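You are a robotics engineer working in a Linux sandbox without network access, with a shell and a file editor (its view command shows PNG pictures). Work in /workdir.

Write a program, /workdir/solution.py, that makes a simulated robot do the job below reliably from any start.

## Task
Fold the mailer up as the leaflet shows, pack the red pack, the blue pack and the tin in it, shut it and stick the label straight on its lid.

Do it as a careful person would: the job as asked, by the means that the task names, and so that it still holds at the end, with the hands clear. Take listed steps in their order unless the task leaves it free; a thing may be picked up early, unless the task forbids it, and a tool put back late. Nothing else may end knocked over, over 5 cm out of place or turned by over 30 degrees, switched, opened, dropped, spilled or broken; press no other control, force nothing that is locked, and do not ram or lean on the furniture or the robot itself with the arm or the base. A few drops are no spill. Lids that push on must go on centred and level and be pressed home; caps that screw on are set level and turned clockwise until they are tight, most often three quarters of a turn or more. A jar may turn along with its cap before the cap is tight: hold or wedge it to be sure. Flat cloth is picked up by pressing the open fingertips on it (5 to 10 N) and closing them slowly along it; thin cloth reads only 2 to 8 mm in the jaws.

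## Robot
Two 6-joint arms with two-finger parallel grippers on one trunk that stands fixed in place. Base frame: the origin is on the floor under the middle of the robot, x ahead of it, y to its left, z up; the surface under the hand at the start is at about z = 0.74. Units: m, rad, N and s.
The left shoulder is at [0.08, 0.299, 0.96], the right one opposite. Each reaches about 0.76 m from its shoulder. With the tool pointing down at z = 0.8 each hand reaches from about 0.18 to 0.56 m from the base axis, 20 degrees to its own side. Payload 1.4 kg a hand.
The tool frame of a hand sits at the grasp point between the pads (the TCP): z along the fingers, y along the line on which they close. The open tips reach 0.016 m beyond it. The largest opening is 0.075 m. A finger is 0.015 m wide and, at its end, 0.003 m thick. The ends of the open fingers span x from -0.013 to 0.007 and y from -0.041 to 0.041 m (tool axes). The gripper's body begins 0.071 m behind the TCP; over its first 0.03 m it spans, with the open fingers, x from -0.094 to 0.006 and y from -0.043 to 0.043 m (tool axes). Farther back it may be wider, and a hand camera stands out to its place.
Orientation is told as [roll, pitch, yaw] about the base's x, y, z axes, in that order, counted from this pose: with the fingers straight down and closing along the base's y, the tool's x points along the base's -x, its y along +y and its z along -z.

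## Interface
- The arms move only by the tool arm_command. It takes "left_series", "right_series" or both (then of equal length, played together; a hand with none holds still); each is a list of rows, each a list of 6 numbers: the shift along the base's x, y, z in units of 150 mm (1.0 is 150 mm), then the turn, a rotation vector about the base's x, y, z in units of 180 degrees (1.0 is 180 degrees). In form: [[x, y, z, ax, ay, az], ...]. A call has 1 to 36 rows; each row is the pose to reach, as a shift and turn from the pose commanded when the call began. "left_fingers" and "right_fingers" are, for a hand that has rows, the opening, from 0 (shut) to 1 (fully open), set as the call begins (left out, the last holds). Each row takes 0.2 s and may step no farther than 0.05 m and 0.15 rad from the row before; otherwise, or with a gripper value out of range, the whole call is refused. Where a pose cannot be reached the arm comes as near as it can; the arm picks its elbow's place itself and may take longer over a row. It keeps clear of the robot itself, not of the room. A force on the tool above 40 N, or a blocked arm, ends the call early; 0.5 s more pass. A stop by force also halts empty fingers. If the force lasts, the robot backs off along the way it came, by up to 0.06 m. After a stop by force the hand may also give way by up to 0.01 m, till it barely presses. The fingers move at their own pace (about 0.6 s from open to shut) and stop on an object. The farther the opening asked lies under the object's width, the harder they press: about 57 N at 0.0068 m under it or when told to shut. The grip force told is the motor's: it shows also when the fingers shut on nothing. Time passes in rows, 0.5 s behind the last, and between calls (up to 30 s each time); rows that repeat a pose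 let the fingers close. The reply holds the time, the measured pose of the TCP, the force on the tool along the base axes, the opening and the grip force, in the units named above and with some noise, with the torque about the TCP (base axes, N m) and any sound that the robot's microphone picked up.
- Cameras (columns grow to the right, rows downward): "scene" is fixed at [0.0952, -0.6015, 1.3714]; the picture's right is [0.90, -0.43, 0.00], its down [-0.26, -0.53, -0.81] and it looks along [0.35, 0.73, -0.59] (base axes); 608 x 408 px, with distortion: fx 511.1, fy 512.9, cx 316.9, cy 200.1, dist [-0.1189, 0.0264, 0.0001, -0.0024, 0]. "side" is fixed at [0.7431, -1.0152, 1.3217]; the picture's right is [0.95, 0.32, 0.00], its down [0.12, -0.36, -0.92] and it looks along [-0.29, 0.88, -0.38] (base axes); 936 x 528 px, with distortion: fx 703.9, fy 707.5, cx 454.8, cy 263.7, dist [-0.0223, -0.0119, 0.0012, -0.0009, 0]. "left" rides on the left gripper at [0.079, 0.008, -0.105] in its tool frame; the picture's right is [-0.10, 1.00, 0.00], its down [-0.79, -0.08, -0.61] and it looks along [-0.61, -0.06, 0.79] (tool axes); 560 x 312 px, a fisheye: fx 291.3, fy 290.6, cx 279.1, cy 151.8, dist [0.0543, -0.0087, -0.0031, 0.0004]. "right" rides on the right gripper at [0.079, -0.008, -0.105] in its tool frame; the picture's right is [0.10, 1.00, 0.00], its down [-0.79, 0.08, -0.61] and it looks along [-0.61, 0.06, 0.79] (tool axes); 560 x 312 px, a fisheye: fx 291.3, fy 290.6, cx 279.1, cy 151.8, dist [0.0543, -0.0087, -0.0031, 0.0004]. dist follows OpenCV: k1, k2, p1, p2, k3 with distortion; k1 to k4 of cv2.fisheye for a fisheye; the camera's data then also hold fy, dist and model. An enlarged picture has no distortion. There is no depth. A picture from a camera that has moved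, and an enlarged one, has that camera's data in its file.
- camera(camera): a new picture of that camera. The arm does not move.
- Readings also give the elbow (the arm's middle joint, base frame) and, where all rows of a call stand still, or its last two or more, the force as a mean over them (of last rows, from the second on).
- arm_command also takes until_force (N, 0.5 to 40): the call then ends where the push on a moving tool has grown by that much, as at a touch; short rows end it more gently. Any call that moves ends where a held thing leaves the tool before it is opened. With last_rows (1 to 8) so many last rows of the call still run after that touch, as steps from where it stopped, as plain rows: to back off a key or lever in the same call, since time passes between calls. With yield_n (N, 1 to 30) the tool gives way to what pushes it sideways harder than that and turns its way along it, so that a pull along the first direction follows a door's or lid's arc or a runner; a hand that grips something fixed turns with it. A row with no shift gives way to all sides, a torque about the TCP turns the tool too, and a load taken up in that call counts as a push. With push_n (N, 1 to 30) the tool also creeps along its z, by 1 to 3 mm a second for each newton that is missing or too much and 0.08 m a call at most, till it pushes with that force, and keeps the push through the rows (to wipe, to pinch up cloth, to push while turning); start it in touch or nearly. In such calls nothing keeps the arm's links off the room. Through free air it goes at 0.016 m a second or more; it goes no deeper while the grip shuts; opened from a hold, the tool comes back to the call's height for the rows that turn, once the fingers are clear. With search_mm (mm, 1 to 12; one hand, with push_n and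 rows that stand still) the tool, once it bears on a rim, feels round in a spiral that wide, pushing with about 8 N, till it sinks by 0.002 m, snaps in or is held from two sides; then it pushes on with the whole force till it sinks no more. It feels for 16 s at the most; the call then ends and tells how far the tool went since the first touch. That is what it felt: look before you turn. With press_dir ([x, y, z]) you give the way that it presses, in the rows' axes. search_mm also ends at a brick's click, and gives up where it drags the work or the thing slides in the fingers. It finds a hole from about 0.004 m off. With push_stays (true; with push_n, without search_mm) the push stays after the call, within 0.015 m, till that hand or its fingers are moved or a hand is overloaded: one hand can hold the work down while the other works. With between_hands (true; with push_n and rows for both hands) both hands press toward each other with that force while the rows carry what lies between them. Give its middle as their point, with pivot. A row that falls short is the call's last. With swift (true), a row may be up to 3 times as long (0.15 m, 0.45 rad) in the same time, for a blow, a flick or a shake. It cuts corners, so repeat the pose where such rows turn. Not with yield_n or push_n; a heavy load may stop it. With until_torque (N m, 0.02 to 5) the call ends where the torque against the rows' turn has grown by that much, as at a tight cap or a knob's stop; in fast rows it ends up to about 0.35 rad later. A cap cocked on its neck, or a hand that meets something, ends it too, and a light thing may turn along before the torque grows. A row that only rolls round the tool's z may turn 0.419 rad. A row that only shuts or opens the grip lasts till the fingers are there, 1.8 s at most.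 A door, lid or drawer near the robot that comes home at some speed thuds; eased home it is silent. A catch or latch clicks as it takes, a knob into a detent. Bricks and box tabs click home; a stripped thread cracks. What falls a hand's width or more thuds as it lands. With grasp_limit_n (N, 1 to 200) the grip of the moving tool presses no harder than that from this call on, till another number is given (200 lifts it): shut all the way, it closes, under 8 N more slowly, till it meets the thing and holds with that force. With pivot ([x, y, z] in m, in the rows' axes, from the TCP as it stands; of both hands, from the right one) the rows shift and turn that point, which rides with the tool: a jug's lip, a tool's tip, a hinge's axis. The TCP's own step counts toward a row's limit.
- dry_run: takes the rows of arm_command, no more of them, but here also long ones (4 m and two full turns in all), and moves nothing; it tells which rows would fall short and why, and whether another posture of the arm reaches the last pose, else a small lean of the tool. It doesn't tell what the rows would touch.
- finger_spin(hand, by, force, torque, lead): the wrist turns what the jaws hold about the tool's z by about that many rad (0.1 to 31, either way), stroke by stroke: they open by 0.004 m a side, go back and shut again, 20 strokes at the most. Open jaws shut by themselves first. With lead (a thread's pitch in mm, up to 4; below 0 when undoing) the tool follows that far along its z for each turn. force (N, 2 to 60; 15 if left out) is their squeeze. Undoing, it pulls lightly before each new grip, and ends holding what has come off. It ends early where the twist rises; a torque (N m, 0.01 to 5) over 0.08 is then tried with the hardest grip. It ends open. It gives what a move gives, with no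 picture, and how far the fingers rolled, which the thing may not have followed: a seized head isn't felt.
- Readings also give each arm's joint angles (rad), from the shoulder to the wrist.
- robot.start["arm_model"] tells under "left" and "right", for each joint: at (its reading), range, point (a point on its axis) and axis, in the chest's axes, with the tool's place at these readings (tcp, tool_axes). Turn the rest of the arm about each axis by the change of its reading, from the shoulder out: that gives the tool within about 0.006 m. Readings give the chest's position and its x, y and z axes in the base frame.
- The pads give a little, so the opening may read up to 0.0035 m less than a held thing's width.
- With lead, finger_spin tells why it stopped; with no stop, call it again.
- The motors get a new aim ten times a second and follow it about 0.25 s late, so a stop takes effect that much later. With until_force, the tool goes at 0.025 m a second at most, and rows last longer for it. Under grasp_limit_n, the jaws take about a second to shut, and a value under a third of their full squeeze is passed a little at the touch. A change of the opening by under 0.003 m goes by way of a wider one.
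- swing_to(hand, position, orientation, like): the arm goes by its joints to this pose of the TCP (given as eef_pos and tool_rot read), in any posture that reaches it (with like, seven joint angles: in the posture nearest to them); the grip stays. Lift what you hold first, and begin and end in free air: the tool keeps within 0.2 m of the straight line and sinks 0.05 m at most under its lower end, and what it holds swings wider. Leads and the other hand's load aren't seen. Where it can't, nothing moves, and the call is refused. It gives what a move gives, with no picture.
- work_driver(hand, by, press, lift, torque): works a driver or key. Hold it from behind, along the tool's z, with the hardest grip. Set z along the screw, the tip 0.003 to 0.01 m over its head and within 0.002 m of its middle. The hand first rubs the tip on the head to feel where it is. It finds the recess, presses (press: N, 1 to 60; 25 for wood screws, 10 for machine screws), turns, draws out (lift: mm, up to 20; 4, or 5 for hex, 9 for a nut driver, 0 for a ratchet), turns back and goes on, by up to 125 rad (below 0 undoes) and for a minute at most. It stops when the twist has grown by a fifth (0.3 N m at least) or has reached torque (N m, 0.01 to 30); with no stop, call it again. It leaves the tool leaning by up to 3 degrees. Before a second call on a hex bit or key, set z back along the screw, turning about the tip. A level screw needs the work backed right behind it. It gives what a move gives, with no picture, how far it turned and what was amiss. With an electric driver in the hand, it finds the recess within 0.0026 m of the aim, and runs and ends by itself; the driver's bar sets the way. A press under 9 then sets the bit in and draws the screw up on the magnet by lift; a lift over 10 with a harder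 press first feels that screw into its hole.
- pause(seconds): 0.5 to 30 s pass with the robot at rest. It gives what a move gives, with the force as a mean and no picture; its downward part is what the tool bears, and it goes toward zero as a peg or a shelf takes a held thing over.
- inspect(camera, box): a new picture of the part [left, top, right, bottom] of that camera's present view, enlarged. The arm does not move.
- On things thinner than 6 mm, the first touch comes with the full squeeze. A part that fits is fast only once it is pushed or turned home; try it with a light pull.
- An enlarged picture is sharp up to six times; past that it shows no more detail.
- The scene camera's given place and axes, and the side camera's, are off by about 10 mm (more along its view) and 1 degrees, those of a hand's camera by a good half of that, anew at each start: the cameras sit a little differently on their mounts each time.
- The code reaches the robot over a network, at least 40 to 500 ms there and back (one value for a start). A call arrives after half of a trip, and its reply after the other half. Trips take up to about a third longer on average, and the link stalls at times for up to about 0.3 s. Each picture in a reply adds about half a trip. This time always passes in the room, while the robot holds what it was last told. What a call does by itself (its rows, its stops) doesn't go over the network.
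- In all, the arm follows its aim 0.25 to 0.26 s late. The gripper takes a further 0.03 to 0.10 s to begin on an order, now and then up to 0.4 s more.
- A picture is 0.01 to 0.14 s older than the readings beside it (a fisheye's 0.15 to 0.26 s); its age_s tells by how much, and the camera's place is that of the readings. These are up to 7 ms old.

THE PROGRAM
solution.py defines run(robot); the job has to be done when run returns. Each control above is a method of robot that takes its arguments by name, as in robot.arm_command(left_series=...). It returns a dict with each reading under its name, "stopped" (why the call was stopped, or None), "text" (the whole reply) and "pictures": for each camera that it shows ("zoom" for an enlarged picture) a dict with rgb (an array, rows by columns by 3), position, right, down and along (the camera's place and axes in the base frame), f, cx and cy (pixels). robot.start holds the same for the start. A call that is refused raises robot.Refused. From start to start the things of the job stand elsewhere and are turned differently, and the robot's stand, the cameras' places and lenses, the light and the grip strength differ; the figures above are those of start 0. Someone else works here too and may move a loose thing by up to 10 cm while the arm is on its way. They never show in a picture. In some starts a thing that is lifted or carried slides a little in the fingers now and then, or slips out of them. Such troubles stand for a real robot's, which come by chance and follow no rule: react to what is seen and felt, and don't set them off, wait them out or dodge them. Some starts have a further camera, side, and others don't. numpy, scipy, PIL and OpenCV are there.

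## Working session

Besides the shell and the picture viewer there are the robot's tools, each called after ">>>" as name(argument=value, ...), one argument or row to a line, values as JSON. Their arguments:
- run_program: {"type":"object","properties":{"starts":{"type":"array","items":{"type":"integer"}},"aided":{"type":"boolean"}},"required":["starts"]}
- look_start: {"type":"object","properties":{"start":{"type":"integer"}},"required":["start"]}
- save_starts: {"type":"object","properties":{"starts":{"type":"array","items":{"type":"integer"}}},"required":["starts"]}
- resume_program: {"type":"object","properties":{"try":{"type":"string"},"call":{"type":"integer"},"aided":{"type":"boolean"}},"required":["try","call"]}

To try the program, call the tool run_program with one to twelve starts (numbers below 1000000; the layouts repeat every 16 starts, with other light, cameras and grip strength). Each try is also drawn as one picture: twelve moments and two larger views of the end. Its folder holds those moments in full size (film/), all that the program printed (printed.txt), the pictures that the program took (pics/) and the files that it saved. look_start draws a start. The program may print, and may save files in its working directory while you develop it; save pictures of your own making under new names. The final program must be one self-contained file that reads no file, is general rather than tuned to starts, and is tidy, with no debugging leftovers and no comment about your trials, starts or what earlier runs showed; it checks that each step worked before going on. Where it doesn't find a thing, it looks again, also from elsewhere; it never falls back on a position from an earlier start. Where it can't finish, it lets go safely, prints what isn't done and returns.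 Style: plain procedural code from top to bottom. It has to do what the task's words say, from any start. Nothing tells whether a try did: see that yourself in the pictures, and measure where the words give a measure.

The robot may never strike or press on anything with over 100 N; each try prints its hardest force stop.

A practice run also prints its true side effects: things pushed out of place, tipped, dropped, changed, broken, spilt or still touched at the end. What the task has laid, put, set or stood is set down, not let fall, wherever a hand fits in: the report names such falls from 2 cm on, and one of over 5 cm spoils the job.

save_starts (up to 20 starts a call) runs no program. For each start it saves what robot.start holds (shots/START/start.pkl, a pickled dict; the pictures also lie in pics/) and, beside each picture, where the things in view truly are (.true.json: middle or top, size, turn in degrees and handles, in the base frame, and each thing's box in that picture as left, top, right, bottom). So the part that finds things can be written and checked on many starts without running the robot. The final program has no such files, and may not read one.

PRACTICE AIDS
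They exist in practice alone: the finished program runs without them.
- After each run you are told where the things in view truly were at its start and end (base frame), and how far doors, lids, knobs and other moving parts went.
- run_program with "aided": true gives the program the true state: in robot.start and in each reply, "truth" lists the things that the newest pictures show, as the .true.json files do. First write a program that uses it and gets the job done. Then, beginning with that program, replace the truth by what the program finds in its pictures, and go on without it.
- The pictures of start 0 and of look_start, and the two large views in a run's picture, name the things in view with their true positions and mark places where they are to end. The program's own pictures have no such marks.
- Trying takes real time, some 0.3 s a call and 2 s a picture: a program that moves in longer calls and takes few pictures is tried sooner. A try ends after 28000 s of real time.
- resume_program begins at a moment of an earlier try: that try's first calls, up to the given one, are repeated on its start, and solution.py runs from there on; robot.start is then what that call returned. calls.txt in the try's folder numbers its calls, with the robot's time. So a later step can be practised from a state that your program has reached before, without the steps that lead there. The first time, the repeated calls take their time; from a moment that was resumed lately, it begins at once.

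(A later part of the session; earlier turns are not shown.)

```bash
cd /workdir; cat src/g_sides.py src/h_pack.py src/i_shut.py src/j_label.py src/k_main.py
```

```text
# ---------------------------------------------------------------- the ears and the side walls

SIDE = ('front ear', 'back ear', 'outer', 'top', 'inner')
EAR_LEANS = {
    'front': {-22: (45, -14, 8), 30: (45, -14, 8), 60: (45, -14, 8), 90: (55, -8, 8), 120: (60, -6, 16), 140: (60, -6, 24),
              160: (60, 0, 36)},
    'back': {-22: (0, -3, 35), 30: (0, 2, 40), 60: (0, -14, 40), 90: (0, -38, 38), 120: (-30, -38, 20), 140: (-60, -38, 24),
             160: (-75, -38, 24)}}


def ear_path(hand, wall):
    ear, u = f'{wall} ear {letter(hand)}', 76 if wall == 'back' else -76
    path = [against(hand, ear, {'front': 89, 'back': 89, ear: a}, (u, 127), lean, np.interp(a, [-22, 30, 90, 160], [0, 1.6, 0.9, 1.3]))
            for a, lean in EAR_LEANS[wall].items()]
    return [shift(way(hand, 0, 0.02, 0.005)) @ path[0][0]] + path


def nudge_path(hand):
    """A finger behind a wing nudges the back wall upright, so that its ears lie low."""
    path = [against(hand, 'wing ' + letter(hand), {'back': a}, (175, 112), (-25, back, 45))[0]
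            for a, back in ((min(S['angles']['back'], 84) - 12, -10), (96, 0), (78, -8))]
    aside = shift(way(hand, 0, 0.03, 0))
    return [aside @ path[0], *path, aside @ path[2]]


def front_grip(hand, angle=90):
    """Jaws astride the front wall from above."""
    return carried('front', {'front': angle - 90}, 'floor') @ at(hand, -56.5, 44, 27, -90, 0, 35)


def wedge_path(hand):
    """The shut fingers get under the side wall and push it upright."""
    return [(at(hand, -10, v, w, 0, -22, out), way(hand, 0, *force))
            for v, w, out, force in ((232, 9, 32, (0, 0)), (200, 8, 34, (0, 0)), (192, 32, 35, (-0.5, 1.4)), (173, 60, 40, (-1, 1.2)),
                                     (148, 82, 42, (-1.3, 0.8)), (120, 93, 42, (-2, 0.5)))]


def roll_path(hand):
    """The open hand rolls over the wall's top: the inner finger takes the inner wall down, the outer one backs it."""
    return [(at(hand, -10, v, w, 0, -22, out) @ shift([0, 0.023 * side_of(hand), 0]), way(hand, 0, *force))
            for v, w, out, force in ((92, 92, 40, (-3, 0)), (73, 84, 35, (-3.5, -2.5)), (61, 67, 24, (-2, -4)), (60, 44, 10, (0, -3)))]


def side_work(hand):
    return ear_path(hand, 'front')[::7] + ear_path(hand, 'back')[::2] + nudge_path(hand)[:1] + wedge_path(hand)[:3:2] + roll_path(hand)[3:]


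def fold_ear(hand, wall):
    step(wall + ' ear')  #DEV
    path = ear_path(hand, wall)
    go(hand, path[0], 0)
    move({hand: path[1:]}, speed=0.08, spin=0.8, wait=12)
    tell('  ear ' + tip(hand))  #DEV
    move({hand: [path[-2][0], raised(path[-3][0], 0.015), raised(path[-3][0], 0.055)]}, spin=0.9)
    S['angles'][f'{wall} ear {letter(hand)}'] = 92


def press_down(hand, force, sideways=0):
    move({hand: [(front_grip(hand), way(hand, 0, -sideways, -force))]})


def take_front(hand):
    step('take')  #DEV
    T = front_grip(hand, S['angles']['front'])
    go(hand, raised(T, 0.045), 0.04)
    move({hand: [T]}, speed=0.07)
    settle([hand], 0.002, 1)
    pinch(hand)
    S['holder'], S['angles']['front'] = hand, 90


def leave_front():
    hand, S['holder'] = S['holder'], None
    if hand:
        press_down(hand, 0)
        release(hand, 0.03, 0.05)


def bring(hand, work, helped=True):
    """Hold the mailer by its front wall, and slide it to where there is room for some work."""
    if S['holder'] == other(hand):
        leave_front()
        observe()
    if helped and not S['holder'] and not has_room({hand: [front_grip(hand)]}, -0.004):
        bring(other(hand), {hand: [front_grip(hand)]}, False)
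        leave_front()
        observe()
    grip = front_grip(hand)
    place = best_plan({hand: [(S['angles'], {}, {hand: [grip]}), (S['angles'], {hand: [grip] * 2}, work)]})[1][1]
    if side_of(hand) * (S['box'][1, 3] - place[1]) > 0.02 or aimed(other(hand))[2, 3] < TABLE + 0.15:
        stand_by(other(hand), lying(*place), 0)
    if not S['holder']:
        take_front(hand)
    carry(hand, [grip] * 4, place)


def right_back(hand):
    step('nudge')  #DEV
    path = nudge_path(hand)
    go(hand, path[0], 0)
    move({hand: path[1:3] + path[2:3] * 4 + path[3:]})
    S['angles']['back'] = 86


def roll_side(hand):
    step('side wedge')  #DEV
    outer, top, inner = (f'{name} {letter(hand)}' for name in ('outer', 'top', 'inner'))
    holder, path = other(hand), wedge_path(hand)
    go(hand, path[0][0], 0)
    S['sounds'] = []
    S['angles'].update({outer: 50, top: 45, inner: 45})
    tilt = nudge(np.r_[0, 0, 0, S['box'][:3, 0] * side_of(hand) * 0.1], at(holder, 0, 96, 0)[:3, 3])
    move({holder: [front_grip(holder), tilt @ front_grip(holder)]})
    tell('  tilted ' + tip(holder))  #DEV
    move({hand: path[1:2]}, speed=0.06)
    press_down(holder, 12, 2)
    tell('  before wedge ' + tip(hand))  #DEV
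    move({hand: path[2:]})
    tell('  wedged ' + tip(hand))  #DEV
    S[hand]['opening'] = 0.046
    step('side roll')  #DEV
    move({hand: roll_path(hand)}, speed=0.06)
    tell('  roll ' + tip(hand), ['back', outer, top, inner])  #DEV
    S[hand]['opening'] = 0.034
    move({hand: [(at(hand, -10, 84, 22, 0, -22), -3 * UP)]}, speed=0.05)
    tell('  down ' + tip(hand), [outer, top, inner])  #DEV
    move({hand: [(at(hand, -10, 86, 19, 0, -22), 0.5 * UP)]})
    for opening in (0.0088, 0.008, 0.0096, 0.007, 0.0085, 0.005):
        S[hand]['opening'] = opening
        move({hand: [at(hand, -10, 92.3, 24, 0, -22)] * 3 + [(at(hand, -10, 92.3, 14, 0, -22), -3 * UP)]}, speed=0.03)
        tell('  pinched %.1f ' % (S['reply'][hand + '_width'] * 1000) + tip(hand), [outer, top, inner])  #DEV
        S[hand]['opening'] = 0.014
        move({hand: [aimed(hand)] * 2 + [at(hand, -10, 91, 26, 0, -22)]}, speed=0.05)
        if 'click' in ' '.join(S['sounds']):
            break
    S['angles'].update({outer: 90, top: 90, inner: 90})
    release(hand, 0.03, 0.06)


def close_side(hand):
    """Fold the ears in on one side, and roll the side wall over them until its tabs click into the floor."""
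    step('side hold')  #DEV
    holder, (front_ear, back_ear, outer, top, inner) = other(hand), (f'{name} {letter(hand)}' for name in SIDE)
    if S['angles'].get(outer, 0) < 78:
        work = side_work(hand) + [front_grip(hand)] * (hand == 'right')
        bring(holder, {hand: work})
        press_down(holder, 8)
        observe()
        fold_ear(hand, 'back')
        fold_ear(hand, 'front')
        right_back(hand)
        observe()
        if min(S['angles'][front_ear], S['angles'][back_ear]) < 60:
            raise Trouble(f'an ear on the {hand} sprang back')
        mark('ears' + letter(hand))  #DEV
        roll_side(hand)
        observe()
    if S['angles'][outer] < 78:
        raise Trouble(f'the {hand} wall did not lock')
    for name in ('front', front_ear, back_ear, outer, top, inner):
        S['angles'][name] = 90
        S['locked'].add(name)


# ---------------------------------------------------------------- packing

BERTHS = {'red pack': (8, -53), 'blue pack': (8, 53), 'tin': (12, 0)}


def berth(name):
    """A ware's pose as it is set down; the packs tip inward, so that the outer finger clears the side wall."""
    u, v = BERTHS[name]
    return S['box'] @ pose(rx(10 * np.sign(v)), [u / 1000, v / 1000, HALF + 0.0035 * (v != 0) + SIZES[name][2] / 2])


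def pack_work():
    return {'left': [berth(name) @ grasp_on(name, 42) for name in WARES]}


def is_inside(name, pictures):
    place = spot_ware(name, pictures, 0.15)
    return place is not None and (np.abs(app(inv(S['box']), place[:3, 3])[:2]) < [0.055, 0.087]).all()


def pack(name):
    step('pack')  #DEV
    styles = [(35, -0.006), (42, -0.004)] + [(25, -0.016)] * (name != 'tin')
    if best_grasp(name, styles)[2] < -0.003:
        put_aside(name, [])
    T = berth(name) @ pick(name, styles)
    go('left', raised(T, 0.07))
    move({'left': [raised(T, 0.035)]})
    settle(['left'])
    set_down(name, T, berth(name), 0.005)
    del S['things'][name]
    S['packed'].add(name)
    move({'left': [T, shift(way('left', -0.015, -0.012 * np.sign(BERTHS[name][1]), 0.07)) @ T]})


def pack_all():
    if S['holder'] or not has_room(pack_work()):
        bring('right', pack_work())
        leave_front()
        observe()
    for name in set(WARES) & set(S['things']):
        if (np.abs(app(inv(S['box']), S['things'][name][0][:3, 3])[:2]) < [0.055, 0.087]).all():
            del S['things'][name]
            S['packed'].add(name)
    park('right')
    for name in BERTHS:
        if name not in S['packed']:
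            pack(name)
    pictures = observe()
    judge_packed()  #DEV
    for name in WARES:
        if not is_inside(name, pictures):
            S['packed'].remove(name)
            set_ware(name, search('left', name, lambda pictures: spot_ware(name, pictures, 0.15)))
    if len(S['packed']) < len(WARES):
        raise Trouble('not all wares are seen in the mailer')
# ---------------------------------------------------------------- shutting the lid

def wing_path(hand, start=0):
    """One finger of the open hand folds a wing over, so that the other comes to lie behind the lid."""
    wing, marks = 'wing ' + letter(hand), [start - 18, start + 25, 115, 138]
    path = [against(hand, wing, {wing: a, 'back': np.interp(a, marks, [min(S['angles']['back'], 91), 92.5, 92, 91]),
                                 'lid': np.interp(a, marks, [0, 7, 2, -2])}, (166, 123),
                    (np.interp(a, [0, 100], [70, 90]), np.interp(a, [0, 138], [-5, 0]), 42),
                    np.interp(a, marks, [0, 3.8 if start < 20 else 1.5, 2.2, 2.5]))
            for a in np.linspace(marks[0], marks[-1], 8)]
    path = [(T @ shift([0, -0.03 * side_of(hand), 0]), force) for T, force in path]
    return [shift(way(hand, 0, 0.03, 0)) @ path[0][0]] + path


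def squeeze_wing(hand):
    """Fold a wing and squeeze it flat on the lid, from where it springs back to square."""
    step('wing')  #DEV
    wing = 'wing ' + letter(hand)
    path = wing_path(hand, min(S['angles'].setdefault(wing, 0), 75))
    go(hand, path[0], 0.058)
    move({hand: path[1:]}, speed=0.07, spin=0.8)
    S[hand]['opening'] = 0.0115
    move({hand: [at(hand, 52, 59, 108, 90, 0, 42)]}, speed=0.02, wait=16)
    tell('  wing %.1f ' % (S['reply'][hand + '_width'] * 1000) + tip(hand), ['back', 'lid', wing])  #DEV
    S[hand]['opening'] = 0.075
    move({hand: [aimed(hand), at(hand, 32, 62, 108, 90, 0, 42), at(hand, 32, 115, 125, 90, 0, 42)]})
    S['angles'][wing] = 92


def fold_wing(hand):
    step('wing hold')  #DEV
    wing = 'wing ' + letter(hand)
    work = {'left': [front_grip('left')]} if hand == 'left' else lid_work()
    work[hand] += wing_path(hand)[::2] + [at(hand, 32, 62, 108, 90, 0, 42)]
    bring(other(hand), work)
    press_down(other(hand), 12)
    observe()
    for least in (88, 85, 80):
        if S['angles'].get(wing, 0) < least:
            squeeze_wing(hand)
            observe()
    if S['angles'][wing] < 75:
        raise Trouble(f'the {hand} wing sprang back')


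def tuck_grip(angle, lid=4):
    return gripping('right', 'tuck', {'tuck': angle, 'lid': lid}, (252, 48), 62, -1)


def astride(lid, depth, push=0, drag=0, behind=0):
    """The left hand's jaws astride the corner between the lid and the tuck flap; the deeper, the sharper they bend it."""
    M = carried('lid', {'back': 91, 'lid': lid}, 'floor') @ inv(carried('lid', {'back': 90, 'lid': 17}, 'floor'))
    return M @ at('left', 18 + behind, -8, 165 - depth, -90, 0, 28), M[:3, :3] @ way('left', -drag, 0, -push)


def on_lid(lid, back, force=0):
    """The rear finger of the open left hand on the lid."""
    T, force = against('left', 'lid', {'back': 91, 'lid': lid}, (202, -8), (-90, back, 28), force)
    return T @ shift([0, -S['left']['opening'] / 2 * np.sign(T[:3, 1] @ S['box'][:3, 0]), 0]), force


def on_side_wall():
    return touching(at('right', 5, 93, 59.5, -20, -12, 38), -UP)


def lid_work():
    grip = roomiest('right', label_grips(), peel_path)
    return {'left': [astride(4, -15), astride(72, 22)],
            'right': [drawn_back(tuck_grip(0), 0.035), tuck_grip(78), drawn_back(tuck_grip(78), 0.05), on_side_wall(),
                      *laying_path(grip)[::3]]}


def steer(hand, path):
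    """Go through a path step by step, adding whatever force it takes to keep the fingertips on it."""
    extra = np.zeros(3)
    for T, force in path:
        move({hand: [(T, force + extra)]}, speed=0.06)
        extra = np.clip(extra - lag(hand) * [120, 120, 240], -3, 3)
        tell('  steer ' + tip(hand), ['back', 'lid', 'tuck'])  #DEV


def tuck_in():
    """The left hand takes the bent corner over from the right one, and leads the flap down inside the front wall."""
    step('tuck')  #DEV
    go('left', astride(4, -15)[0], 0.044)
    settle(['left'])
    move({'left': [astride(4, 1, 3.5, -1)]}, speed=0.04)
    release('right', 0.016, 0.05)
    tell('  handed ' + tip('left'))  #DEV
    pin = on_side_wall()
    go('right', raised(pin, 0.008), 0)
    settle(['right'])
    move({'right': [raised(pin, -0.001), (pin, -13 * UP)]}, speed=0.03)
    tell('  pin ' + tip('right'))  #DEV
    steer('left', [astride(4, 11, 4.8, -1.2, 2), astride(4, 19, 3.8, -1, 5)])
    S['left']['opening'] = 0.03
    steer('left', [astride(8, 22, 3, 1.5), astride(20, 22, 3, 3)])
    steer('left', [astride(lid, 22, 2.8, 2.5) for lid in (35, 50, 62, 72)])
    S['left']['opening'] = 0.034
    move({'left': [on_lid(73, -5, 1.5)]}, speed=0.05)
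    S['left']['opening'] = 0.046
    move({'left': [on_lid(90, -5, 3), on_lid(90, -5, 6)]}, speed=0.04, wait=15)
    tell('  pressed ' + tip('left'))  #DEV
    S['angles'].update(back=90, lid=90, tuck=100)
    let_go('right', 0.04)
    let_go('left', 0.04)


def is_shut():
    return S['angles']['back'] + S['angles'].get('lid', 0) > 173


def shut_lid():
    if is_shut():
        return
    step('crease')  #DEV
    take('right', tuck_grip(S['angles'].get('tuck', 0), S['angles'].get('lid', 0)))
    S['angles'].update(lid=4, tuck=76)
    move({'right': [tuck_grip(40), (tuck_grip(78), -UP)]}, spin=0.8)
    leave_front()
    observe(['left'])
    mark('creased')  #DEV
    tuck_in()
    observe()
    if not is_shut():
        raise Trouble('the lid sprang open')
# ---------------------------------------------------------------- the label
# Its frame: origin in its middle, x from the end that overhangs the feeder toward the other.

def label_grips():
    """Jaws on the label's free end, which they bend upward, with the wrist to the right of it by a slant."""
    for bend, slant, camera in ((45, 30, -1), (45, 15, -1), (52, 45, -1), (45, 0, -1), (60, 60, -1), (45, -15, 1), (45, -30, 1)):
        R = ry(bend) @ rz(180 + slant)
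        wrist, beside = R[:, 0], camera * R[:, 1]
        yield pose(np.c_[beside, np.cross(beside, wrist), -wrist], [-0.026, -0.0002 * slant, 0.007])


def label_place():
    return S['box'] @ shift([0.002, -0.015, 0.0595])


def peel_path(grip):
    """The lower finger goes down just beyond the label's end and lifts it, before the jaws shut and peel it off."""
    steps = (0.024 * abs(grip[0, 1]) - 0.027, -0.003), (0.002, 0.001), (0.003, 0.02), (0.012, 0.045), (0.018, 0.088)
    return [S['label'] @ shift([x, 0, z]) @ grip for x, z in steps]


def laying_path(grip):
    """The label's far end touches the lid first, and the rest is swung down about it."""
    return [label_place() @ shift([0.07 - 0.074 * np.cos(a), 0, 0.074 * np.sin(a) - 0.007]) @ grip
            for a in np.radians([55, 40, 25, 12])]


def locate_label():
    """See just where the label lies on its feeder, from close above it."""
    views = [[pose(rz(yaw) @ ry(lean) @ DOWN, S['label'][:3, 3] + rz(yaw)[:, 0] * ahead + 0.075 * UP)]
             for lean, ahead in ((0, 0), (-12, -0.035), (-25, -0.09)) for yaw in (0, 45, 90)]
    go('right', roomiest('right', views, opening=0.075)[0], 0.075)
    keep_still()
    pictures = [look('right')]
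    keep('label', pictures)  #DEV
    place, contrast = fit_label(pictures, S['label'])
    print('   label contrast', contrast)  #DEV
    if contrast < 45:
        set_label(search('right', 'label', spot_label))
        raise Trouble('the label is not where it was')
    set_label(place)
    judge_thing('label')  #DEV


def take_label():
    step('label')  #DEV
    park('left')
    locate_label()
    grip = roomiest('right', label_grips(), lambda grip: peel_path(grip) + laying_path(grip))
    path = peel_path(grip)
    go('right', path[0], 0.04)
    settle(['right'])
    move({'right': path[1:2]}, speed=0.03)
    settle(['right'], rounds=1)
    fingers({'right': 0})
    move({'right': path[2:]}, speed=0.03)
    go('right', raised(laying_path(grip)[0], 0.035))
    if spot_label([look('scene')]) is not None:
        raise Trouble('the label stayed on the feeder')
    return grip


def stick_label():
    grip = take_label()
    step('stick')  #DEV
    path = laying_path(grip)
    move({'right': [raised(path[0], 0.015)]})
    settle(['right'])
    peek('over')  #DEV
    move({'right': path}, speed=0.04)
    leans = product((-90, -60, -30, -120), (0, 12, 24), (40, 50))
    T = roomiest('left', ([touching(at('left', 30, -5, 59.5, *lean), -UP)] for lean in leans))[0]
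    go('left', raised(T, 0.015), 0)
    move({'left': [(T, -4 * UP)]}, speed=0.04)
    fingers({'right': 0.012})
    move({'right': [shift(way('left', -0.035, 0, 0.01)) @ aimed('right')]}, speed=0.03)
    stand_by('right')
    let_go('left')


def press_label():
    """Press the label down along both of its long sides, and see that it lies straight."""
    step('press')  #DEV
    place, contrast = fit_label(observe(), label_place(), 0.03)
    print('   on lid', spot_of(inv(label_place()) @ place) * [1000, 1000, 1], contrast)  #DEV
    if contrast < 35:
        raise Trouble('the label is not seen on the lid')
    spots = [touching(place @ pose(ry(-12) @ DOWN, [x, 0, 0]), -UP) for x in np.linspace(0.036, -0.038, 6)]
    park('right')
    go('left', raised(spots[0], 0.01), 0.036)
    move({'left': [step for T in spots for step in (raised(T, 0.009), (T, -5 * UP), (T, -5 * UP), raised(T, 0.009))]})
    let_go('left', 0.04)
    stand_by('left')
    peek('end')  #DEV
    if abs(heading(inv(label_place()) @ place)) > 8:
        print('The label is askew.')
# ---------------------------------------------------------------- the job

def back_off():
    """Ease off, put back or let go of what is held, and take the hands clear."""
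    S['holder'] = None
    for hand in sorted(HANDS, key=lambda hand: -S[hand]['push'][2]):
        arm = S[hand]
        arm.update(aim=joints(hand), push=np.zeros(3), plan=[])
        try:
            if len(arm['load']):
                go(hand, raised(S['picked'][1], 0.035))
                set_down(*S['picked'], 0.015)
            if aimed(hand)[2, 3] < TABLE + 0.19 or arm['opening'] == 0:
                release(hand, max(arm['opening'], 0.025), 0.04)
            stand_by(hand)
        except (Trouble, S['robot'].Refused):
            clear, room = solve(hand, raised(aimed(hand), 0.05), arm['aim'])
            if room > -0.5:
                follow({hand: joint_track([arm['aim'], clear], 0.05)})


def persist(action, arguments):
    """Do a step, each of which ends with a check; where it fails, look again and go on from what is seen."""
    for attempt in range(4):
        try:
            if attempt:
                back_off()
            if attempt and action is not survey:
                observe()
            action(*arguments)
            mark('_'.join([action.__name__, *arguments]))  #DEV
            return True
        except (Trouble, S['robot'].Refused) as trouble:
            print('Trouble:', trouble)
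            troubled()  #DEV
    return False


STEPS = [('look the table over', survey), ('raise the back wall', raise_wall, 'back'), ('raise the front wall', raise_wall, 'front'),
         ('lock the right side', close_side, 'right'), ('lock the left side', close_side, 'left'), ('pack the wares', pack_all),
         ('fold the left wing', fold_wing, 'left'), ('fold the right wing', fold_wing, 'right'), ('shut the lid', shut_lid),
         ('stick the label on', stick_label), ('press the label down', press_label)]


def work_through(steps):
    for index, (_, action, *arguments) in enumerate(steps):
        if not persist(action, arguments):
            persist(back_off, [])
            print('Not done:', ', '.join(entry[0] for entry in steps[index:]))
            return
    print('The mailer is folded, packed, shut and labelled.')


def run(robot):
    begin(robot)
    work_through(STEPS)
```

```bash
cd /workdir; cat dev/load.py; cat log off sub.py; ls dev tmp runs | head -150
```

```text
import glob,pickle,time,json,os,sys
for _f in sorted(glob.glob('/workdir/src/[a-z]_*.py')): exec(compile(open(_f).read(),_f,'exec'))
np.set_printoptions(precision=2,suppress=True,linewidth=170)
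def save(f,a): cv2.imwrite(f,np.ascontiguousarray(a[...,::-1]) if a.ndim==3 else a)
def tile(ims,n):
    h=max(i.shape[0] for i in ims);w=max(i.shape[1] for i in ims)
    W=np.zeros((h*((len(ims)+n-1)//n),w*n,3),np.uint8)
    for k,i in enumerate(ims): W[k//n*h:k//n*h+i.shape[0],k%n*w:k%n*w+i.shape[1]]=i if i.ndim==3 else i[...,None]
    return W
NAMES={'front':'front wall','back':'back wall','lid':'lid','tuck':'tuck flap'}
for _n,_s in(('L','left'),('R','right')):
    for _k,_l in(('front ear','front ear'),('back ear','back ear'),('outer','outer wall'),('top','wall top'),('inner','inner wall'),('wing','lid wing')): NAMES[_k+' '+_n]=_s+' '+_l
def truth_state(tr):
    T={t['name']:t for t in tr or []}; m=T.get('mailer')
    ang={k:T['mailer '+v]['now'] for k,v in NAMES.items() if 'mailer '+v in T}
    if m is None: return None,ang
    a=m['yaw']+90;U=rz(a)[:,0]
    for w,e in(('back',1),('front',-1)):
        for n,k in(('left',1),('right',-1)):
            for p in(w+' ear',)+(('lid wing',) if e>0 else()):
                t=T.get(f'mailer {n} {p}')
                if t and w not in ang: x=np.array(t['axis'])*k*e;ang[w]=np.degrees(np.arctan2(x[2],e*x@U))-(ang.get('lid',0) if 'wing' in p else 0)
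    if 'outer L' in ang and 'outer R' in ang:
        d=np.subtract(T['mailer left outer wall']['pivot'],T['mailer right outer wall']['pivot']); a+=np.clip(wrap(np.degrees(np.arctan2(-d[0],d[1]))-a),-.4,.4)
    return lying(m['centre'][0],m['centre'][1],a),ang
def shot(i):
    T={}
    for f in glob.glob(f'/workdir/shots/{i}/pics/*.true.json'): T.update({t['name']:t for t in json.load(open(f))['things']})
    return pickle.load(open(f'/workdir/shots/{i}/start.pkl','rb')),T
def draw(p,box,ang,C=None,col=(0,255,0),img=None):
    im=p['rgb'].copy() if img is None else img; F=panel_frames(box,ang)
    for i,n in enumerate(PANELS):
        uv=project(p,app(F[n],RIM[RIM_PANEL==i]),C); uv=np.int32(uv[in_view(p,uv,0)]+.5); im[uv[:,1],uv[:,0]]=col
    return im
class Counter:
    def __init__(s,robot,n=0,start=None): s.r=robot;s.n=n;s.start=start or robot.start;s.Refused=robot.Refused;s.truth=robot.start.get('truth')
    def __getattr__(s,k):
        def f(**kw):
            s.n+=1; r=getattr(s.r,k)(**kw); s.truth=r.get('truth') or s.truth
            ex={a:b for a,b in r.items() if not a.startswith(('left_','right_','chest','left joints','right joints')) and a not in('text','time','truth','pictures','taken') and b}
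            if ex and k!='inspect': print('   [call %d]'%s.n,ex)
            return r
        return f
LOG=[];T0=time.time()
def mark(name):
    d={k:v for k,v in S.items() if k!='robot'}; pickle.dump((d,S['robot'].n,S['robot'].start),open(f'state_{name}.pkl','wb'))
    print(f"MARK {name} call {S['robot'].n} t={S['reply']['time']} real={time.time()-T0:.0f}",flush=True)
class Fake:
    start={};Refused=Exception
def restore(robot,run,name):
    d,n,start=pickle.load(open(glob.glob(f'/workdir/runs/{run}*/state_{name}.pkl')[0],'rb')); S.clear();S.update(d); S['robot']=Counter(robot or Fake,n,start)
    for h in HANDS: S[h].setdefault('push',np.zeros(3));S[h].setdefault('load',np.zeros((0,4)))
    S.setdefault('things',{});S.setdefault('sounds',[])
def tell(tag='',keys=None):
    M,a=truth_state(S['robot'].truth)
    m=[t for t in S['robot'].truth or [] if t['name']=='mailer']
    print(tag,'' if M is None else 'box d(%.0f %.0f %.1f) z%.0f tilt %s'%(*(app(inv(S['box']),M[:3,3])[:2]*1000),wrap(heading(M)-heading(S['box'])),m[0]['centre'][2]*1000,m[0]['tilt']),
      {k:round(v) for k,v in a.items() if (abs(v)>0.6 if keys is None else k in keys)},flush=True)
def tip(h):
    B=inv(S['box']); return '%s at %s aim %s F %s'%(h[0],(app(B,where(h)[:3,3])*1000).round(1),(app(B,aimed(h)[:3,3])*1000).round(0),(B[:3,:3]@S['reply'][h+'_ft_force']).round(0))
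FILM=[]
def snap(at=(0,0,30),rad=0.13,cam='scene',tag=''):
    p=dict(S['robot'].start['pictures'][cam]);p['pose']=camera_pose(p);P=app(S['box'],np.array(at)/1000)
    c=project(p,P); s=rad*p['f']/app(inv(p['pose']),P)[2]; H,W=p['rgb'].shape[:2]
    im=S['robot'].inspect(camera=cam,box=[int(max(0,c[0]-s)),int(max(0,c[1]-s)),int(min(W,c[0]+s)),int(min(H,c[1]+s))])['pictures']['zoom']['rgb']
    film(im,tag)
def film(im,tag=''):
    im=cv2.resize(im,(600,int(600*im.shape[0]/im.shape[1])),interpolation=cv2.INTER_AREA); cv2.putText(im,f'{len(FILM)} {tag}',(4,18),0,0.6,(255,0,0),2); FILM.append(im)
    k=(len(FILM)-1)//12; save(f'/workdir/tmp/film{k}.jpg',tile(FILM[12*k:],3));save(f'myfilm{k}.jpg',tile(FILM[12*k:],3))
def true_box():
    """dev: follow the box by truth, keeping the calibration's gauge"""
    M,a=truth_state(S['robot'].truth)
    if M is None: print('no truth');return
    if 'gauge' not in S: S['gauge']=S['box']@inv(M)
    S['box']=S['gauge']@M
import threading
def watchdog(seconds):
    def bark(): print('WATCHDOG',flush=True); os._exit(3)
    t=threading.Timer(seconds,bark); t.daemon=True; t.start()
watchdog(globals().get('LIMIT',600))
def true_things(tr):
    for t in tr or []:
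        if t['name'] in('red pack','blue pack','tin'): S['things'][t['name']]=(pose(rz(t['yaw']),t['centre']),np.array(t['size'])/2)
        if t['name']=='label' and 'feeder' not in S['things']: S['things']['feeder']=(pose(rz(wrap(t['yaw']+90,180)),t['centre'])@shift([.03,0,-.0375]),np.array([.072,.06,.039]))
def true_angles():
    S['angles'].update(truth_state(S['robot'].truth)[1])

WORST={};STEP=['']
def monitor():
    """dev: record the least clearances of all tracks"""
    plain=send
    def f(tracks,*a,**k):
        for h,t in tracks.items():
            t=np.array(t);c=clearances(h,t,S[h]['opening'],S['angles']);r=S[h]['range']
            c['room']=np.minimum(t-r[:,0],r[:,1]-t).min(1)*.0573
            bl=arm_balls(h,t,S[h]['opening']);bl=(bl[0][:,:-10],bl[1][:-10]);del c['things'],c['mailer'],c['table'],c['body']
            c.update({n:block_gap(bl,b) for n,b in dict(S['things'],mast=MAST).items() if STEP[0] not in('aside','pack')})
            for n in c:
                key=(STEP[0]+" "+h[0],n);WORST[key]=min(WORST.get(key,99),c[n].min()*1000)
        return plain(tracks,*a,**k)
    globals()['send']=f
def step(name): STEP[0]=name
def worst():
    lim=dict(things=10,pedestal=3,partner=3,room=2)
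    print('  tight:',' '.join(f'{k[0]}/{k[1]}={v:.0f}' for k,v in WORST.items() if v<lim.get(k[1],8)));WORST.clear()
class Ideal:
    Refused=Exception;truth=None;n=0
    def __init__(s,start): s.start=start;s.t=0
    def arm_command(s,**k):
        s.t+=.8+.2*len(k.get('left_series',k.get('right_series')));s.n+=1
        r=dict(s.start,stopped=None,heard='click',time=round(s.t,1))
        for h in HANDS:
            T=chain(S[h],S[h]['aim'])[0];r[h+'_eef_pos']=T[:3,3];r[h+'_tool_rot']=Rotation.from_matrix(T[:3,:3]@DOWN).as_euler('xyz')
            r[h+'_joint angles']=np.insert(S[h]['aim'],2,0);r[h+'_ft_force']=-S[h]['push'];r[h+'_width']=S[h]['opening']
        return r
    def pause(s,seconds): s.t+=seconds;return S['reply']
def offline(box,layout=None):
    st,T=shot(layout or 0);begin(Ideal(st));S['box']=lying(*box) if box else truth_state(T.values())[0]
    g=globals()
    for n in 'tell snap mark look locate peek troubled judge_packed spot_label keep judge_thing'.split(): g[n]=lambda *a,**k:None
    def obs(hands=HANDS):
        hands=[h for h in hands if h!=S['holder']]
        for h in hands: stand_by(h)
        fingers({h:.075 for h in hands});S['robot'].t+=2
    g.update(observe=obs,holds=lambda n:True,is_inside=lambda n,p:True,pinch=lambda h:fingers({h:0}),fit_label=lambda p,place,*a:(place,99))
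    if layout is not None: true_room(layout);true_label(layout)
    park('left');stand_by('right')
BOXES=[(.35,.0,0),(.36,.12,-12),(.36,-.1,12),(.43,.1,10),(.43,-.08,-12),(.352,.043,16),(.38,0,-15)]

def dev(robot,run,name):
    restore(robot,run,name);monitor()
def quiet(): print(' '*2500+'.',flush=True)


EDGE=[.19,.19,.19,.17,.30,.20,.17,.27,.29,.335,.22,.23,.23,.34,.23,.23]
FOOT=[.66,.62,.66,.615,.78,.68,.615,.75,.76,.81,.68,.70,.70,.82,.72,.69]
WALLY=[.49,.49,.49,.48,.52,.49,.49,.52,.50,.50,.50,.50,.495,.50,.51,.51]
def true_room(i):
    true_things(shot(i)[1].values());S['things']['tin'][0][:3,:3]=np.eye(3);S['edge']=EDGE[i]
    S['things'].update(wall=(shift([.5,WALLY[i]+.5,1]),np.array([1,.5,1])),leaflet=(shift([FOOT[i]+.2,.1,.8]),np.array([.2,.25,.15])))

def peek(tag,hand='right'):
    P=where(hand)[:3,3] if tag!='end' else app(S['box'],[0,0,.06]);film(look(hand)['rgb'],tag);l=[t for t in S['robot'].truth or [] if t['name']=='label']
    snap(app(inv(S['box']),P)*1000,.09,'side',tag);print('  ',tag,tip(hand),'w%.1f'%(S['reply'][hand+'_width']*1000),[{k:v for k,v in t.items() if k not in('name','box')} for t in l])
def true_label(i):
    l=shot(i)[1]['label'];S['label']=S.get('gauge',np.eye(4))@pose(rz(wrap(l['yaw']+90,180)),l['centre'])

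def start_pictures(i):
    """dev: a start's pictures, placed on the true blank"""
    st,T=shot(i);begin(Ideal(st));S['box']=truth_state(T.values())[0];Ideal.camera=lambda s,camera:s.start
    P=[look(c) for c in('scene','left','right')]
    for p in P:
        unhidden(p);p['pose'],_,p['support']=sight_blank(p,S['box'],(36,18,8,4,2) if p['camera']!='scene' else (18,8,4,2))
    return P,T
FITS=[]
def show_fit(views,bodies,share):
    for v in views:
        im=np.uint8(np.clip(v['rgb']*np.where(v['clear']>0,1,.5)[...,None],0,255));im[...,2]=np.where(v['shown']>127,0,im[...,2])
        im[cv2.morphologyEx(silhouette(v,bodies),cv2.MORPH_GRADIENT,np.ones((2,2)))>0]=(0,0,255)
        im=np.ascontiguousarray(im.transpose(1,0,2));cv2.putText(im,'%d %.2f'%(len(FITS),share),(4,16),0,.55,(255,0,0),2);FITS.append(im)
LEAST=-1;KEPT=[0];SHADOW=True
def keep(tag,pictures):
    KEPT[0]+=1;P=[{k:v for k,v in p.items() if k not in('smooth','unhidden')} for p in pictures]
    pickle.dump((tag,STEP[0],P,{k:v for k,v in S.items() if k!='robot'},S['robot'].truth,S['robot'].start if tag=='survey' else None),open('kept_%03d.pkl'%S['robot'].n,'wb'))
def judge():
    M,a=truth_state(S['robot'].truth);A=S['angles'];names=[n for n in A if n not in S['locked']]
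    if M is None: print('OBS',STEP[0],spot_of(S['box'])*[1000,1000,1],'%.2f'%S['share'],{n:round(A[n]) for n in names});return
    d=spot_of(inv(S.get('gauge',np.eye(4))@M)@S['box'])*[1000,1000,1]
    print('OBS',S['robot'].n,STEP[0],'err',d.round(1),'%.2f'%S['share'],' '.join(f"{n.replace(' ear ','E').replace(' ','')}={A[n]:.0f}/{a.get(n,np.nan):.0f}" for n in names),flush=True)
    if SHADOW and np.linalg.norm(d/[6,6,3])>1: print('   SUBSTITUTED');true_box()
def judge_thing(name):
    for t in S['robot'].truth or []:
        if t['name']==name: print('   seen',name,wrap(spot_of(inv(S.get('gauge',np.eye(4))@pose(rz((t['yaw']+90*(name=='label'))*(name!='tin')),t['centre']))@(S['label'] if name=='label' else S['things'][name][0]))*[1000,1000,1],180).round(1))
def judge_packed():
    print('   packed',[(t['name'],(app(inv(S['box'])@S.get('gauge',np.eye(4)),t['centre'])*1000).round(),round(wrap(t['yaw']-heading(S['box']),180)),t.get('tilt')) for t in S['robot'].truth or [] if t['name'] in WARES])
def troubled():
    print('   at',STEP[0],'call',S['robot'].n,tip('left'),tip('right'));tell('   ');snap(rad=.2,tag=STEP[0])
    TROUBLES.append(STEP[0])
    if len(TROUBLES)>globals().get('MAXT',3): worst();quiet();quiet();raise SystemExit
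TROUBLES=[]
def full(robot):
    begin(Counter(robot));monitor();step('survey')
    try:
        if persist(survey,[]):
            M=truth_state(robot.start.get('truth'))[0]
            if M is not None: S['gauge']=S['box']@inv(M);print('gauge',spot_of(inv(M)@S['box'])*[1000,1000,1]);S['robot'].truth=robot.start['truth'];[judge_thing(n) for n in(*WARES,'label')]
            print('edge',S['edge'],'foot',S['things']['leaflet'][0][0,3]-.2);mark('survey');work_through(STEPS[1:globals().get('UPTO',99)])
    except SystemExit: return
    except Exception: import traceback;print(traceback.format_exc())
    worst();quiet();quiet()
#!/bin/bash
d=$(ls -d /workdir/runs/${2}* | tail -1); grep -v '^ *\.$' $d/printed.txt | tail -${1:-100} | sed "s/  */ /g; s/'//g; s/\[ /[/g; s/\. / /g; s/\.\]/]/g; s/front ear /fe/g; s/back ear /be/g; s/ tilt 0//; s/ z741//; s/: /:/g; s/,//g" | sed "s/feL:.. beL:.. outer L:90 top L:8. inner L:9.//; s/feR:.. beR:.. outer R:90 top R:8. inner R:9.//; s/{stopped.*left the tool.*/LEFT/" | sed "s,outer .:90 ,,g; s,top .:8. ,,g; s,inner .:9. ,,g; s,[fb]e[LR]:90 ,,g; s, z742,,"| cut -c1-230; date +%H:%M
#!/bin/bash
./all16 tmp/f2.py "$@" | grep -v "label contrast\|on lid" | tr '\n' ';' | sed 's/LAYOUT/\nL/g; s/plan //g; s/ hold//g; s/right/R/g; s/left/L/g'
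def sub(f,a,b):
    f='/workdir/'+f if '/' in f else '/workdir/src/'+f+'.py'
    s=open(f).read(); assert s.count(a)==1,(f,a,s.count(a)); open(f,'w').write(s.replace(a,b))
def redef(f,name,text):
    """replace a top-level function"""
    import re
    f='/workdir/'+f if '/' in f else '/workdir/src/'+f+'.py'
    s=open(f).read(); m=re.search(r'^def '+name+r'\(.*?(?=\n+^[^\s]|\n*\Z)',s,re.S|re.M); assert m,(f,name)
    s=s[:m.start()]+text.strip('\n')+s[m.end():]; open(f,'w').write(re.sub(r'\n{4,}','\n\n\n',s))
dev:
__pycache__
base.py
card.py
load.py
opt.py

runs:
002_start0
003_start0
004_start12
005_start12
006_start12
007_start10
007_start12
008_start12
009_start12
010_start12
011_start12
012_start12
013_start12
014_start12
015_start12
016_start12
017_start12
018_start12
019_start12
020_start12
021_start12
022_start12
023_start12
024_start12
025_start12
026_start12
027_start12
028_start12
029_start12
030_start12
031_start12
032_start12
033_start12
034_start12
035_start12
036_start12
037_start12
038_start12
039_start12
040_start12
041_start12
042_start12
043_start12
044_start12
045_start12
046_start12
047_start12
048_start12
049_start12
050_start12
051_start12
052_start12
053_start12
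054_start12
055_start12
056_start12
057_start12
058_start12
059_start12
060_start12
061_start12
062_start12
063_start12
064_start12
065_start12
066_start12
067_start12
068_start12
069_start3
069_start8
070_start3
070_start8

tmp:
D12.pkl
a.jpg
a.png
b.png
d2.py
dry.pkl
dry.py
e3.py
ear.py
ear2.py
f1.py
f2.py
f3.py
film0.jpg
film1.jpg
film2.jpg
geo.py
k.py
k2.py
l1.py
l2.py
l3.py
o1.py
o1.txt
o2.py
o2.txt
o3.py
o4.py
o5.py
ortho.png
ortho.py
p1.py
plans.jpg
plans.py
plans2.py
s.py
scenes0.png
scenes1.png
stiff.pkl
t.py
t1.py
v.py
v1.py
v2.py
w.py
```

```bash
cd /workdir; ls -l --time-style=full-iso runs/070_start8 runs/070_start3 | awk '{print $5,$7,$9}' | cut -c1-70; nproc; uptime; ps aux --sort=-%cpu | head -5
```

```text
  
  
1530 00:00:00.000000000 calls.txt
4096 04:55:04.207470057 film
1621356 00:00:00.000000000 film.png
12450329 04:52:46.487476242 kept_053.pkl
549094 04:53:20.573797256 kept_056.pkl
1819927 04:54:09.075472533 kept_076.pkl
143388 04:54:46.431947239 myfilm0.jpg
4096 04:54:46.400573458 pics
6528 04:54:46.435470856 printed.txt
88 04:50:19.713642428 solution.py
3304324 04:52:48.049611443 state_survey.pkl
  
  
  
6008 00:00:00.000000000 calls.txt
4096 05:08:28.095433956 film
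1558051 00:00:00.000000000 film.png
12450728 04:52:40.919476492 kept_053.pkl
549468 04:53:14.507474984 kept_056.pkl
1820298 04:54:21.078248362 kept_074.pkl
1820307 04:55:00.642410931 kept_085.pkl
1820494 04:55:41.281563250 kept_096.pkl
550100 04:55:51.834274687 kept_099.pkl
1820649 04:56:53.461551821 kept_117.pkl
1820693 04:57:20.753865011 kept_128.pkl
1820906 05:01:00.147663105 kept_170.pkl
1821338 05:03:38.358010461 kept_205.pkl
1821437 05:04:31.880501105 kept_216.pkl
1821478 05:05:02.920504944 kept_227.pkl
1821518 05:05:32.036664801 kept_238.pkl
1821557 05:06:00.347440591 kept_249.pkl
1821597 05:06:32.077192158 kept_260.pkl
123366 05:07:38.840998611 myfilm0.jpg
4096 05:07:38.812760212 pics
11803 05:07:38.843436168 printed.txt
88 04:50:20.350686972 solution.py
3306224 05:01:00.577370472 state_raise_wall_back.pkl
3304819 04:52:42.391476426 state_survey.pkl
2
 05:09:12 up 15:02,  0 users,  load average: 0.15, 0.11, 0.25
USER       PID %CPU %MEM    VSZ   RSS TTY      STAT START   TIME COMMAND
root      7259  0.3  0.0      0     0 ?        I    03:06   0:26 [kdamond.0]
root         1  0.2  0.3  66724 13820 ?        S<Ll Dec23   2:06 /process_api --firecracker-init --addr 0.0.0.0:2024 --max-ws-buffer-size 32768 --block-local-connections --log-vsock-port 5002 --control-vsock-port 5001 --listen-vsock-port 2024 --tcp-readiness-only --auth-required
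root      8575  0.0  0.0      0     0 ?        I    04:06   0:00 [kworker/1:1-mm_percpu_wq]
```

View /workdir/runs/070_start8/myfilm0.jpg

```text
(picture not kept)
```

```bash
cd /workdir; head -3 runs/070_start8/calls.txt; awk '{printf "%s:%s:%s ", $1,substr($2,1,3),$3}' runs/070_start8/calls.txt | cut -c1-5200; echo; grep -n "call 194" runs/070_start8/printed.txt | cut -c1-400; cat tmp/f2.py tmp/f3.py all16
```

```text
1 0.1 s camera
2 3.4 s arm_command
3 8.4 s arm_command
1:0.1:s 2:3.4:s 3:8.4:s 4:9.5:s 5:9.6:s 6:12.:s 7:13.:s 8:13.:s 9:19.:s 10:20.:s 11:20.:s 12:23.:s 13:24.:s 14:24.:s 15:26.:s 16:28.:s 17:28.:s 18:30.:s 19:31.:s 20:31.:s 21:34.:s 22:35.:s 23:35.:s 24:39.:s 25:40.:s 26:40.:s 27:44.:s 28:48.:s 29:49.:s 30:49.:s 31:53.:s 32:54.:s 33:54.:s 34:57.:s 35:59.:s 36:59.:s 37:62.:s 38:63.:s 39:63.:s 40:66.:s 41:67.:s 42:67.:s 43:70.:s 44:71.:s 45:71.:s 46:73.:s 47:74.:s 48:74.:s 49:77.:s 50:78.:s 51:78.:s 52:84.:s 53:84.:s 54:99.:s 55:100:s 56:100:s 57:102:s 58:104:s 59:106:s 60:109:s 61:110:s 62:111:s 63:113:s 64:116:s 65:119:s 66:120:s 67:124:s 68:126:s 69:128:s 70:131:s 71:132:s 72:132:s 73:133:s 74:133:s 75:135:s 76:137:s 77:138:s 78:143:s 79:144:s 80:147:s 81:149:s 82:150:s 83:150:s 84:150:s 85:150:s 86:153:s 87:155:s 88:156:s 89:161:s 90:163:s 91:165:s 92:168:s 93:169:s 94:169:s 95:169:s 96:170:s 97:176:s 98:177:s 99:177:s 100:178:s 101:181:s 102:182:s 103:186:s 104:188:s 105:189:s 106:190:s 107:194:s 108:195:s 109:196:s 110:200:s 111:201:s 112:203:s 113:205:s 114:207:s 115:207:s 116:207:s 117:207:s 118:209:s 119:211:s 120:212:s 121:214:s 122:215:s 123:217:s 124:219:s 125:220:s 126:221:s 127:221:s 128:221:s 129:230:s 130:232:s 131:233:s 132:236:s 133:238:s 134:240:s 135:242:s 136:243:s 137:244:s 138:246:s 139:247:s 140:248:s 141:252:s 142:253:s 143:254:s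 144:255:s 145:257:s 146:259:s 147:262:s 148:264:s 149:267:s 150:268:s 151:270:s 152:272:s 153:273:s 154:276:s 155:278:s 156:280:s 157:282:s 158:289:s 159:289:s 160:291:s 161:294:s 162:296:s 163:298:s 164:299:s 165:300:s 166:304:s 167:305:s 168:305:s 169:306:s 170:306:s 171:314:s 172:316:s 173:317:s 174:320:s 175:321:s 176:323:s 177:325:s 178:326:s 179:327:s 180:329:s 181:330:s 182:331:s 183:336:s 184:337:s 185:337:s 186:339:s 187:340:s 188:343:s 189:346:s 190:349:s 191:352:s 192:354:s 193:355:s 194:357:s 195:357:s 196:358:s 197:359:s 198:364:s 199:365:s 200:366:s 201:370:s 202:371:s 203:371:s 204:372:s 205:372:s 206:384:s 207:386:s 208:387:s 209:389:s 210:390:s 211:392:s 212:394:s 213:396:s 214:396:s 215:396:s 216:396:s 217:399:s 218:401:s 219:402:s 220:404:s 221:406:s 222:407:s 223:409:s 224:411:s 225:411:s 226:411:s 227:411:s 228:414:s 229:416:s 230:417:s 231:419:s 232:420:s 233:422:s 234:424:s 235:426:s 236:426:s 237:426:s 238:426:s 239:429:s 240:431:s 241:432:s 242:434:s 243:436:s 244:438:s 245:439:s 246:441:s 247:441:s 248:441:s 249:441:s 250:444:s 251:446:s 252:447:s 253:449:s 254:451:s 255:453:s 256:455:s 257:456:s 258:457:s 259:457:s 260:457:s 261:468:s 262:470:s 263:471:s 264:471:s 265:476:s 266:476:s 267:477:s 268:478:s 269:480:s 270:481:s 271:483:s 272:486:s 273:489:s 274:489:s 

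46:   [call 194] {'left hand out of reach, approached as far as the arm can': "row 1 (row 1: the arm can't take that pose from this posture; short by 0.0 m and 0.052 rad)"}
48:   at front second call 194 l at [-39.5 101.4  60. ] aim [-40. 101.  60.] F [ 2. -1.  4.] r at [ -68.8 -120.4   42.3] aim [ -72. -123.   41.] F [-1. -1.  1.]
exec(open('/workdir/dev/load.py').read())
monitor()
for i in map(int,sys.argv[1:]):
    print('LAYOUT',i);offline(None,i);t=time.time()
    try:
        for _,f,*a in STEPS[1:]: f(*a)
    except Trouble as e: print('TROUBLE',STEP,e)
    worst();print('  sim',round(S['robot'].t),'cpu',round(time.time()-t))
exec(open('/workdir/dev/load.py').read())
os.chdir('/tmp')
i=int(sys.argv[1]);st,T=shot(i);B0=truth_state(T.values())[0]
class Syn(Ideal):
    def camera(s,camera):
        p=dict(st['pictures'][camera]);im=np.full_like(p['rgb'],(185,178,162));C=where(camera)@S[camera]['told mount'] if camera in HANDS else camera_pose(p)
        def fill(P,col):
            P=np.array(P);P=np.concatenate([np.linspace(a,b,8) for a,b in zip(P,np.roll(P,1,0))]);P=P[app(inv(C),P)[:,2]>.01]
            if len(P)>2: cv2.fillConvexPoly(im,cv2.convexHull(np.int32(project(p,P,C)*16)),col,cv2.LINE_AA,4)
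        if camera=='scene': fill([(0,-.4,.74),(EDGE[i],-.4,.74),(EDGE[i],.4,.74),(0,.4,.74)],(100,90,90))
        F=panel_frames(S['box'] if 'edge' in S else B0,S['angles'])
        for n in PANELS: fill(app(F[n],SLABS[n]),(165,131,93))
        for n,col in zip(WARES,((200,156,47),(185,72,64),(82,102,152))):
            t=T[n];P=berth(n) if n in S['packed'] else S['things'][n][0] if n in MOVED and n in S['things'] else pose(rz(t['yaw']),t['centre'])
            fill(corners_of((P,np.array(SIZES[n])/2)) if n!='tin' else app(P,[(.021*np.cos(a),.021*np.sin(a),.0105) for a in np.arange(0,6.3,.4)]),col)
        t=T['label'];L=pose(rz(wrap(t['yaw']+90,180)),t['centre']);fill(corners_of((L@shift([.04,0,-.037]),np.array([.06,.06,.037]))),(80,80,85))
        if STEP[0] in('stick','press'): L=label_place()
        if STEP[0]!='label' or S['right']['opening']>0: fill(corners_of((L,np.array([.044,.03,0]))),(250,245,240))
        if camera in HANDS:
            for k in(-1,1): fill(app(where(camera),[(.005,k*.0375,0),(.005,k*.04,0),(.005,k*.06,-.06),(.005,k*.0375,-.06)]),(60,60,60))
        p['rgb']=im;return {'pictures':{camera:p}}
MOVED=set();_pa=put_aside
def put_aside(n,s): _pa(n,s);MOVED.add(n)
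mark=keep=snap=peek=tell=quiet=lambda *a,**k:None;holds=lambda n:True
Counter=lambda r:r
r=Syn(st);t=time.time();full(r);print('sim',r.t,'cpu',time.time()-t)
#!/bin/bash
f=$1;shift;a=();b=();k=0;for i in "$@"; do if ((k%2)); then b+=($i); else a+=($i); fi; k=$((k+1)); done
(timeout 560 python3 $f ${a[@]} > tmp/o1.txt 2>&1 &  timeout 560 python3 $f ${b[@]} > tmp/o2.txt 2>&1; wait); cat tmp/o1.txt tmp/o2.txt | sed "s/  */ /g; s/'//g; s/ 0\./ ./g; s/\[ /[/g"
```

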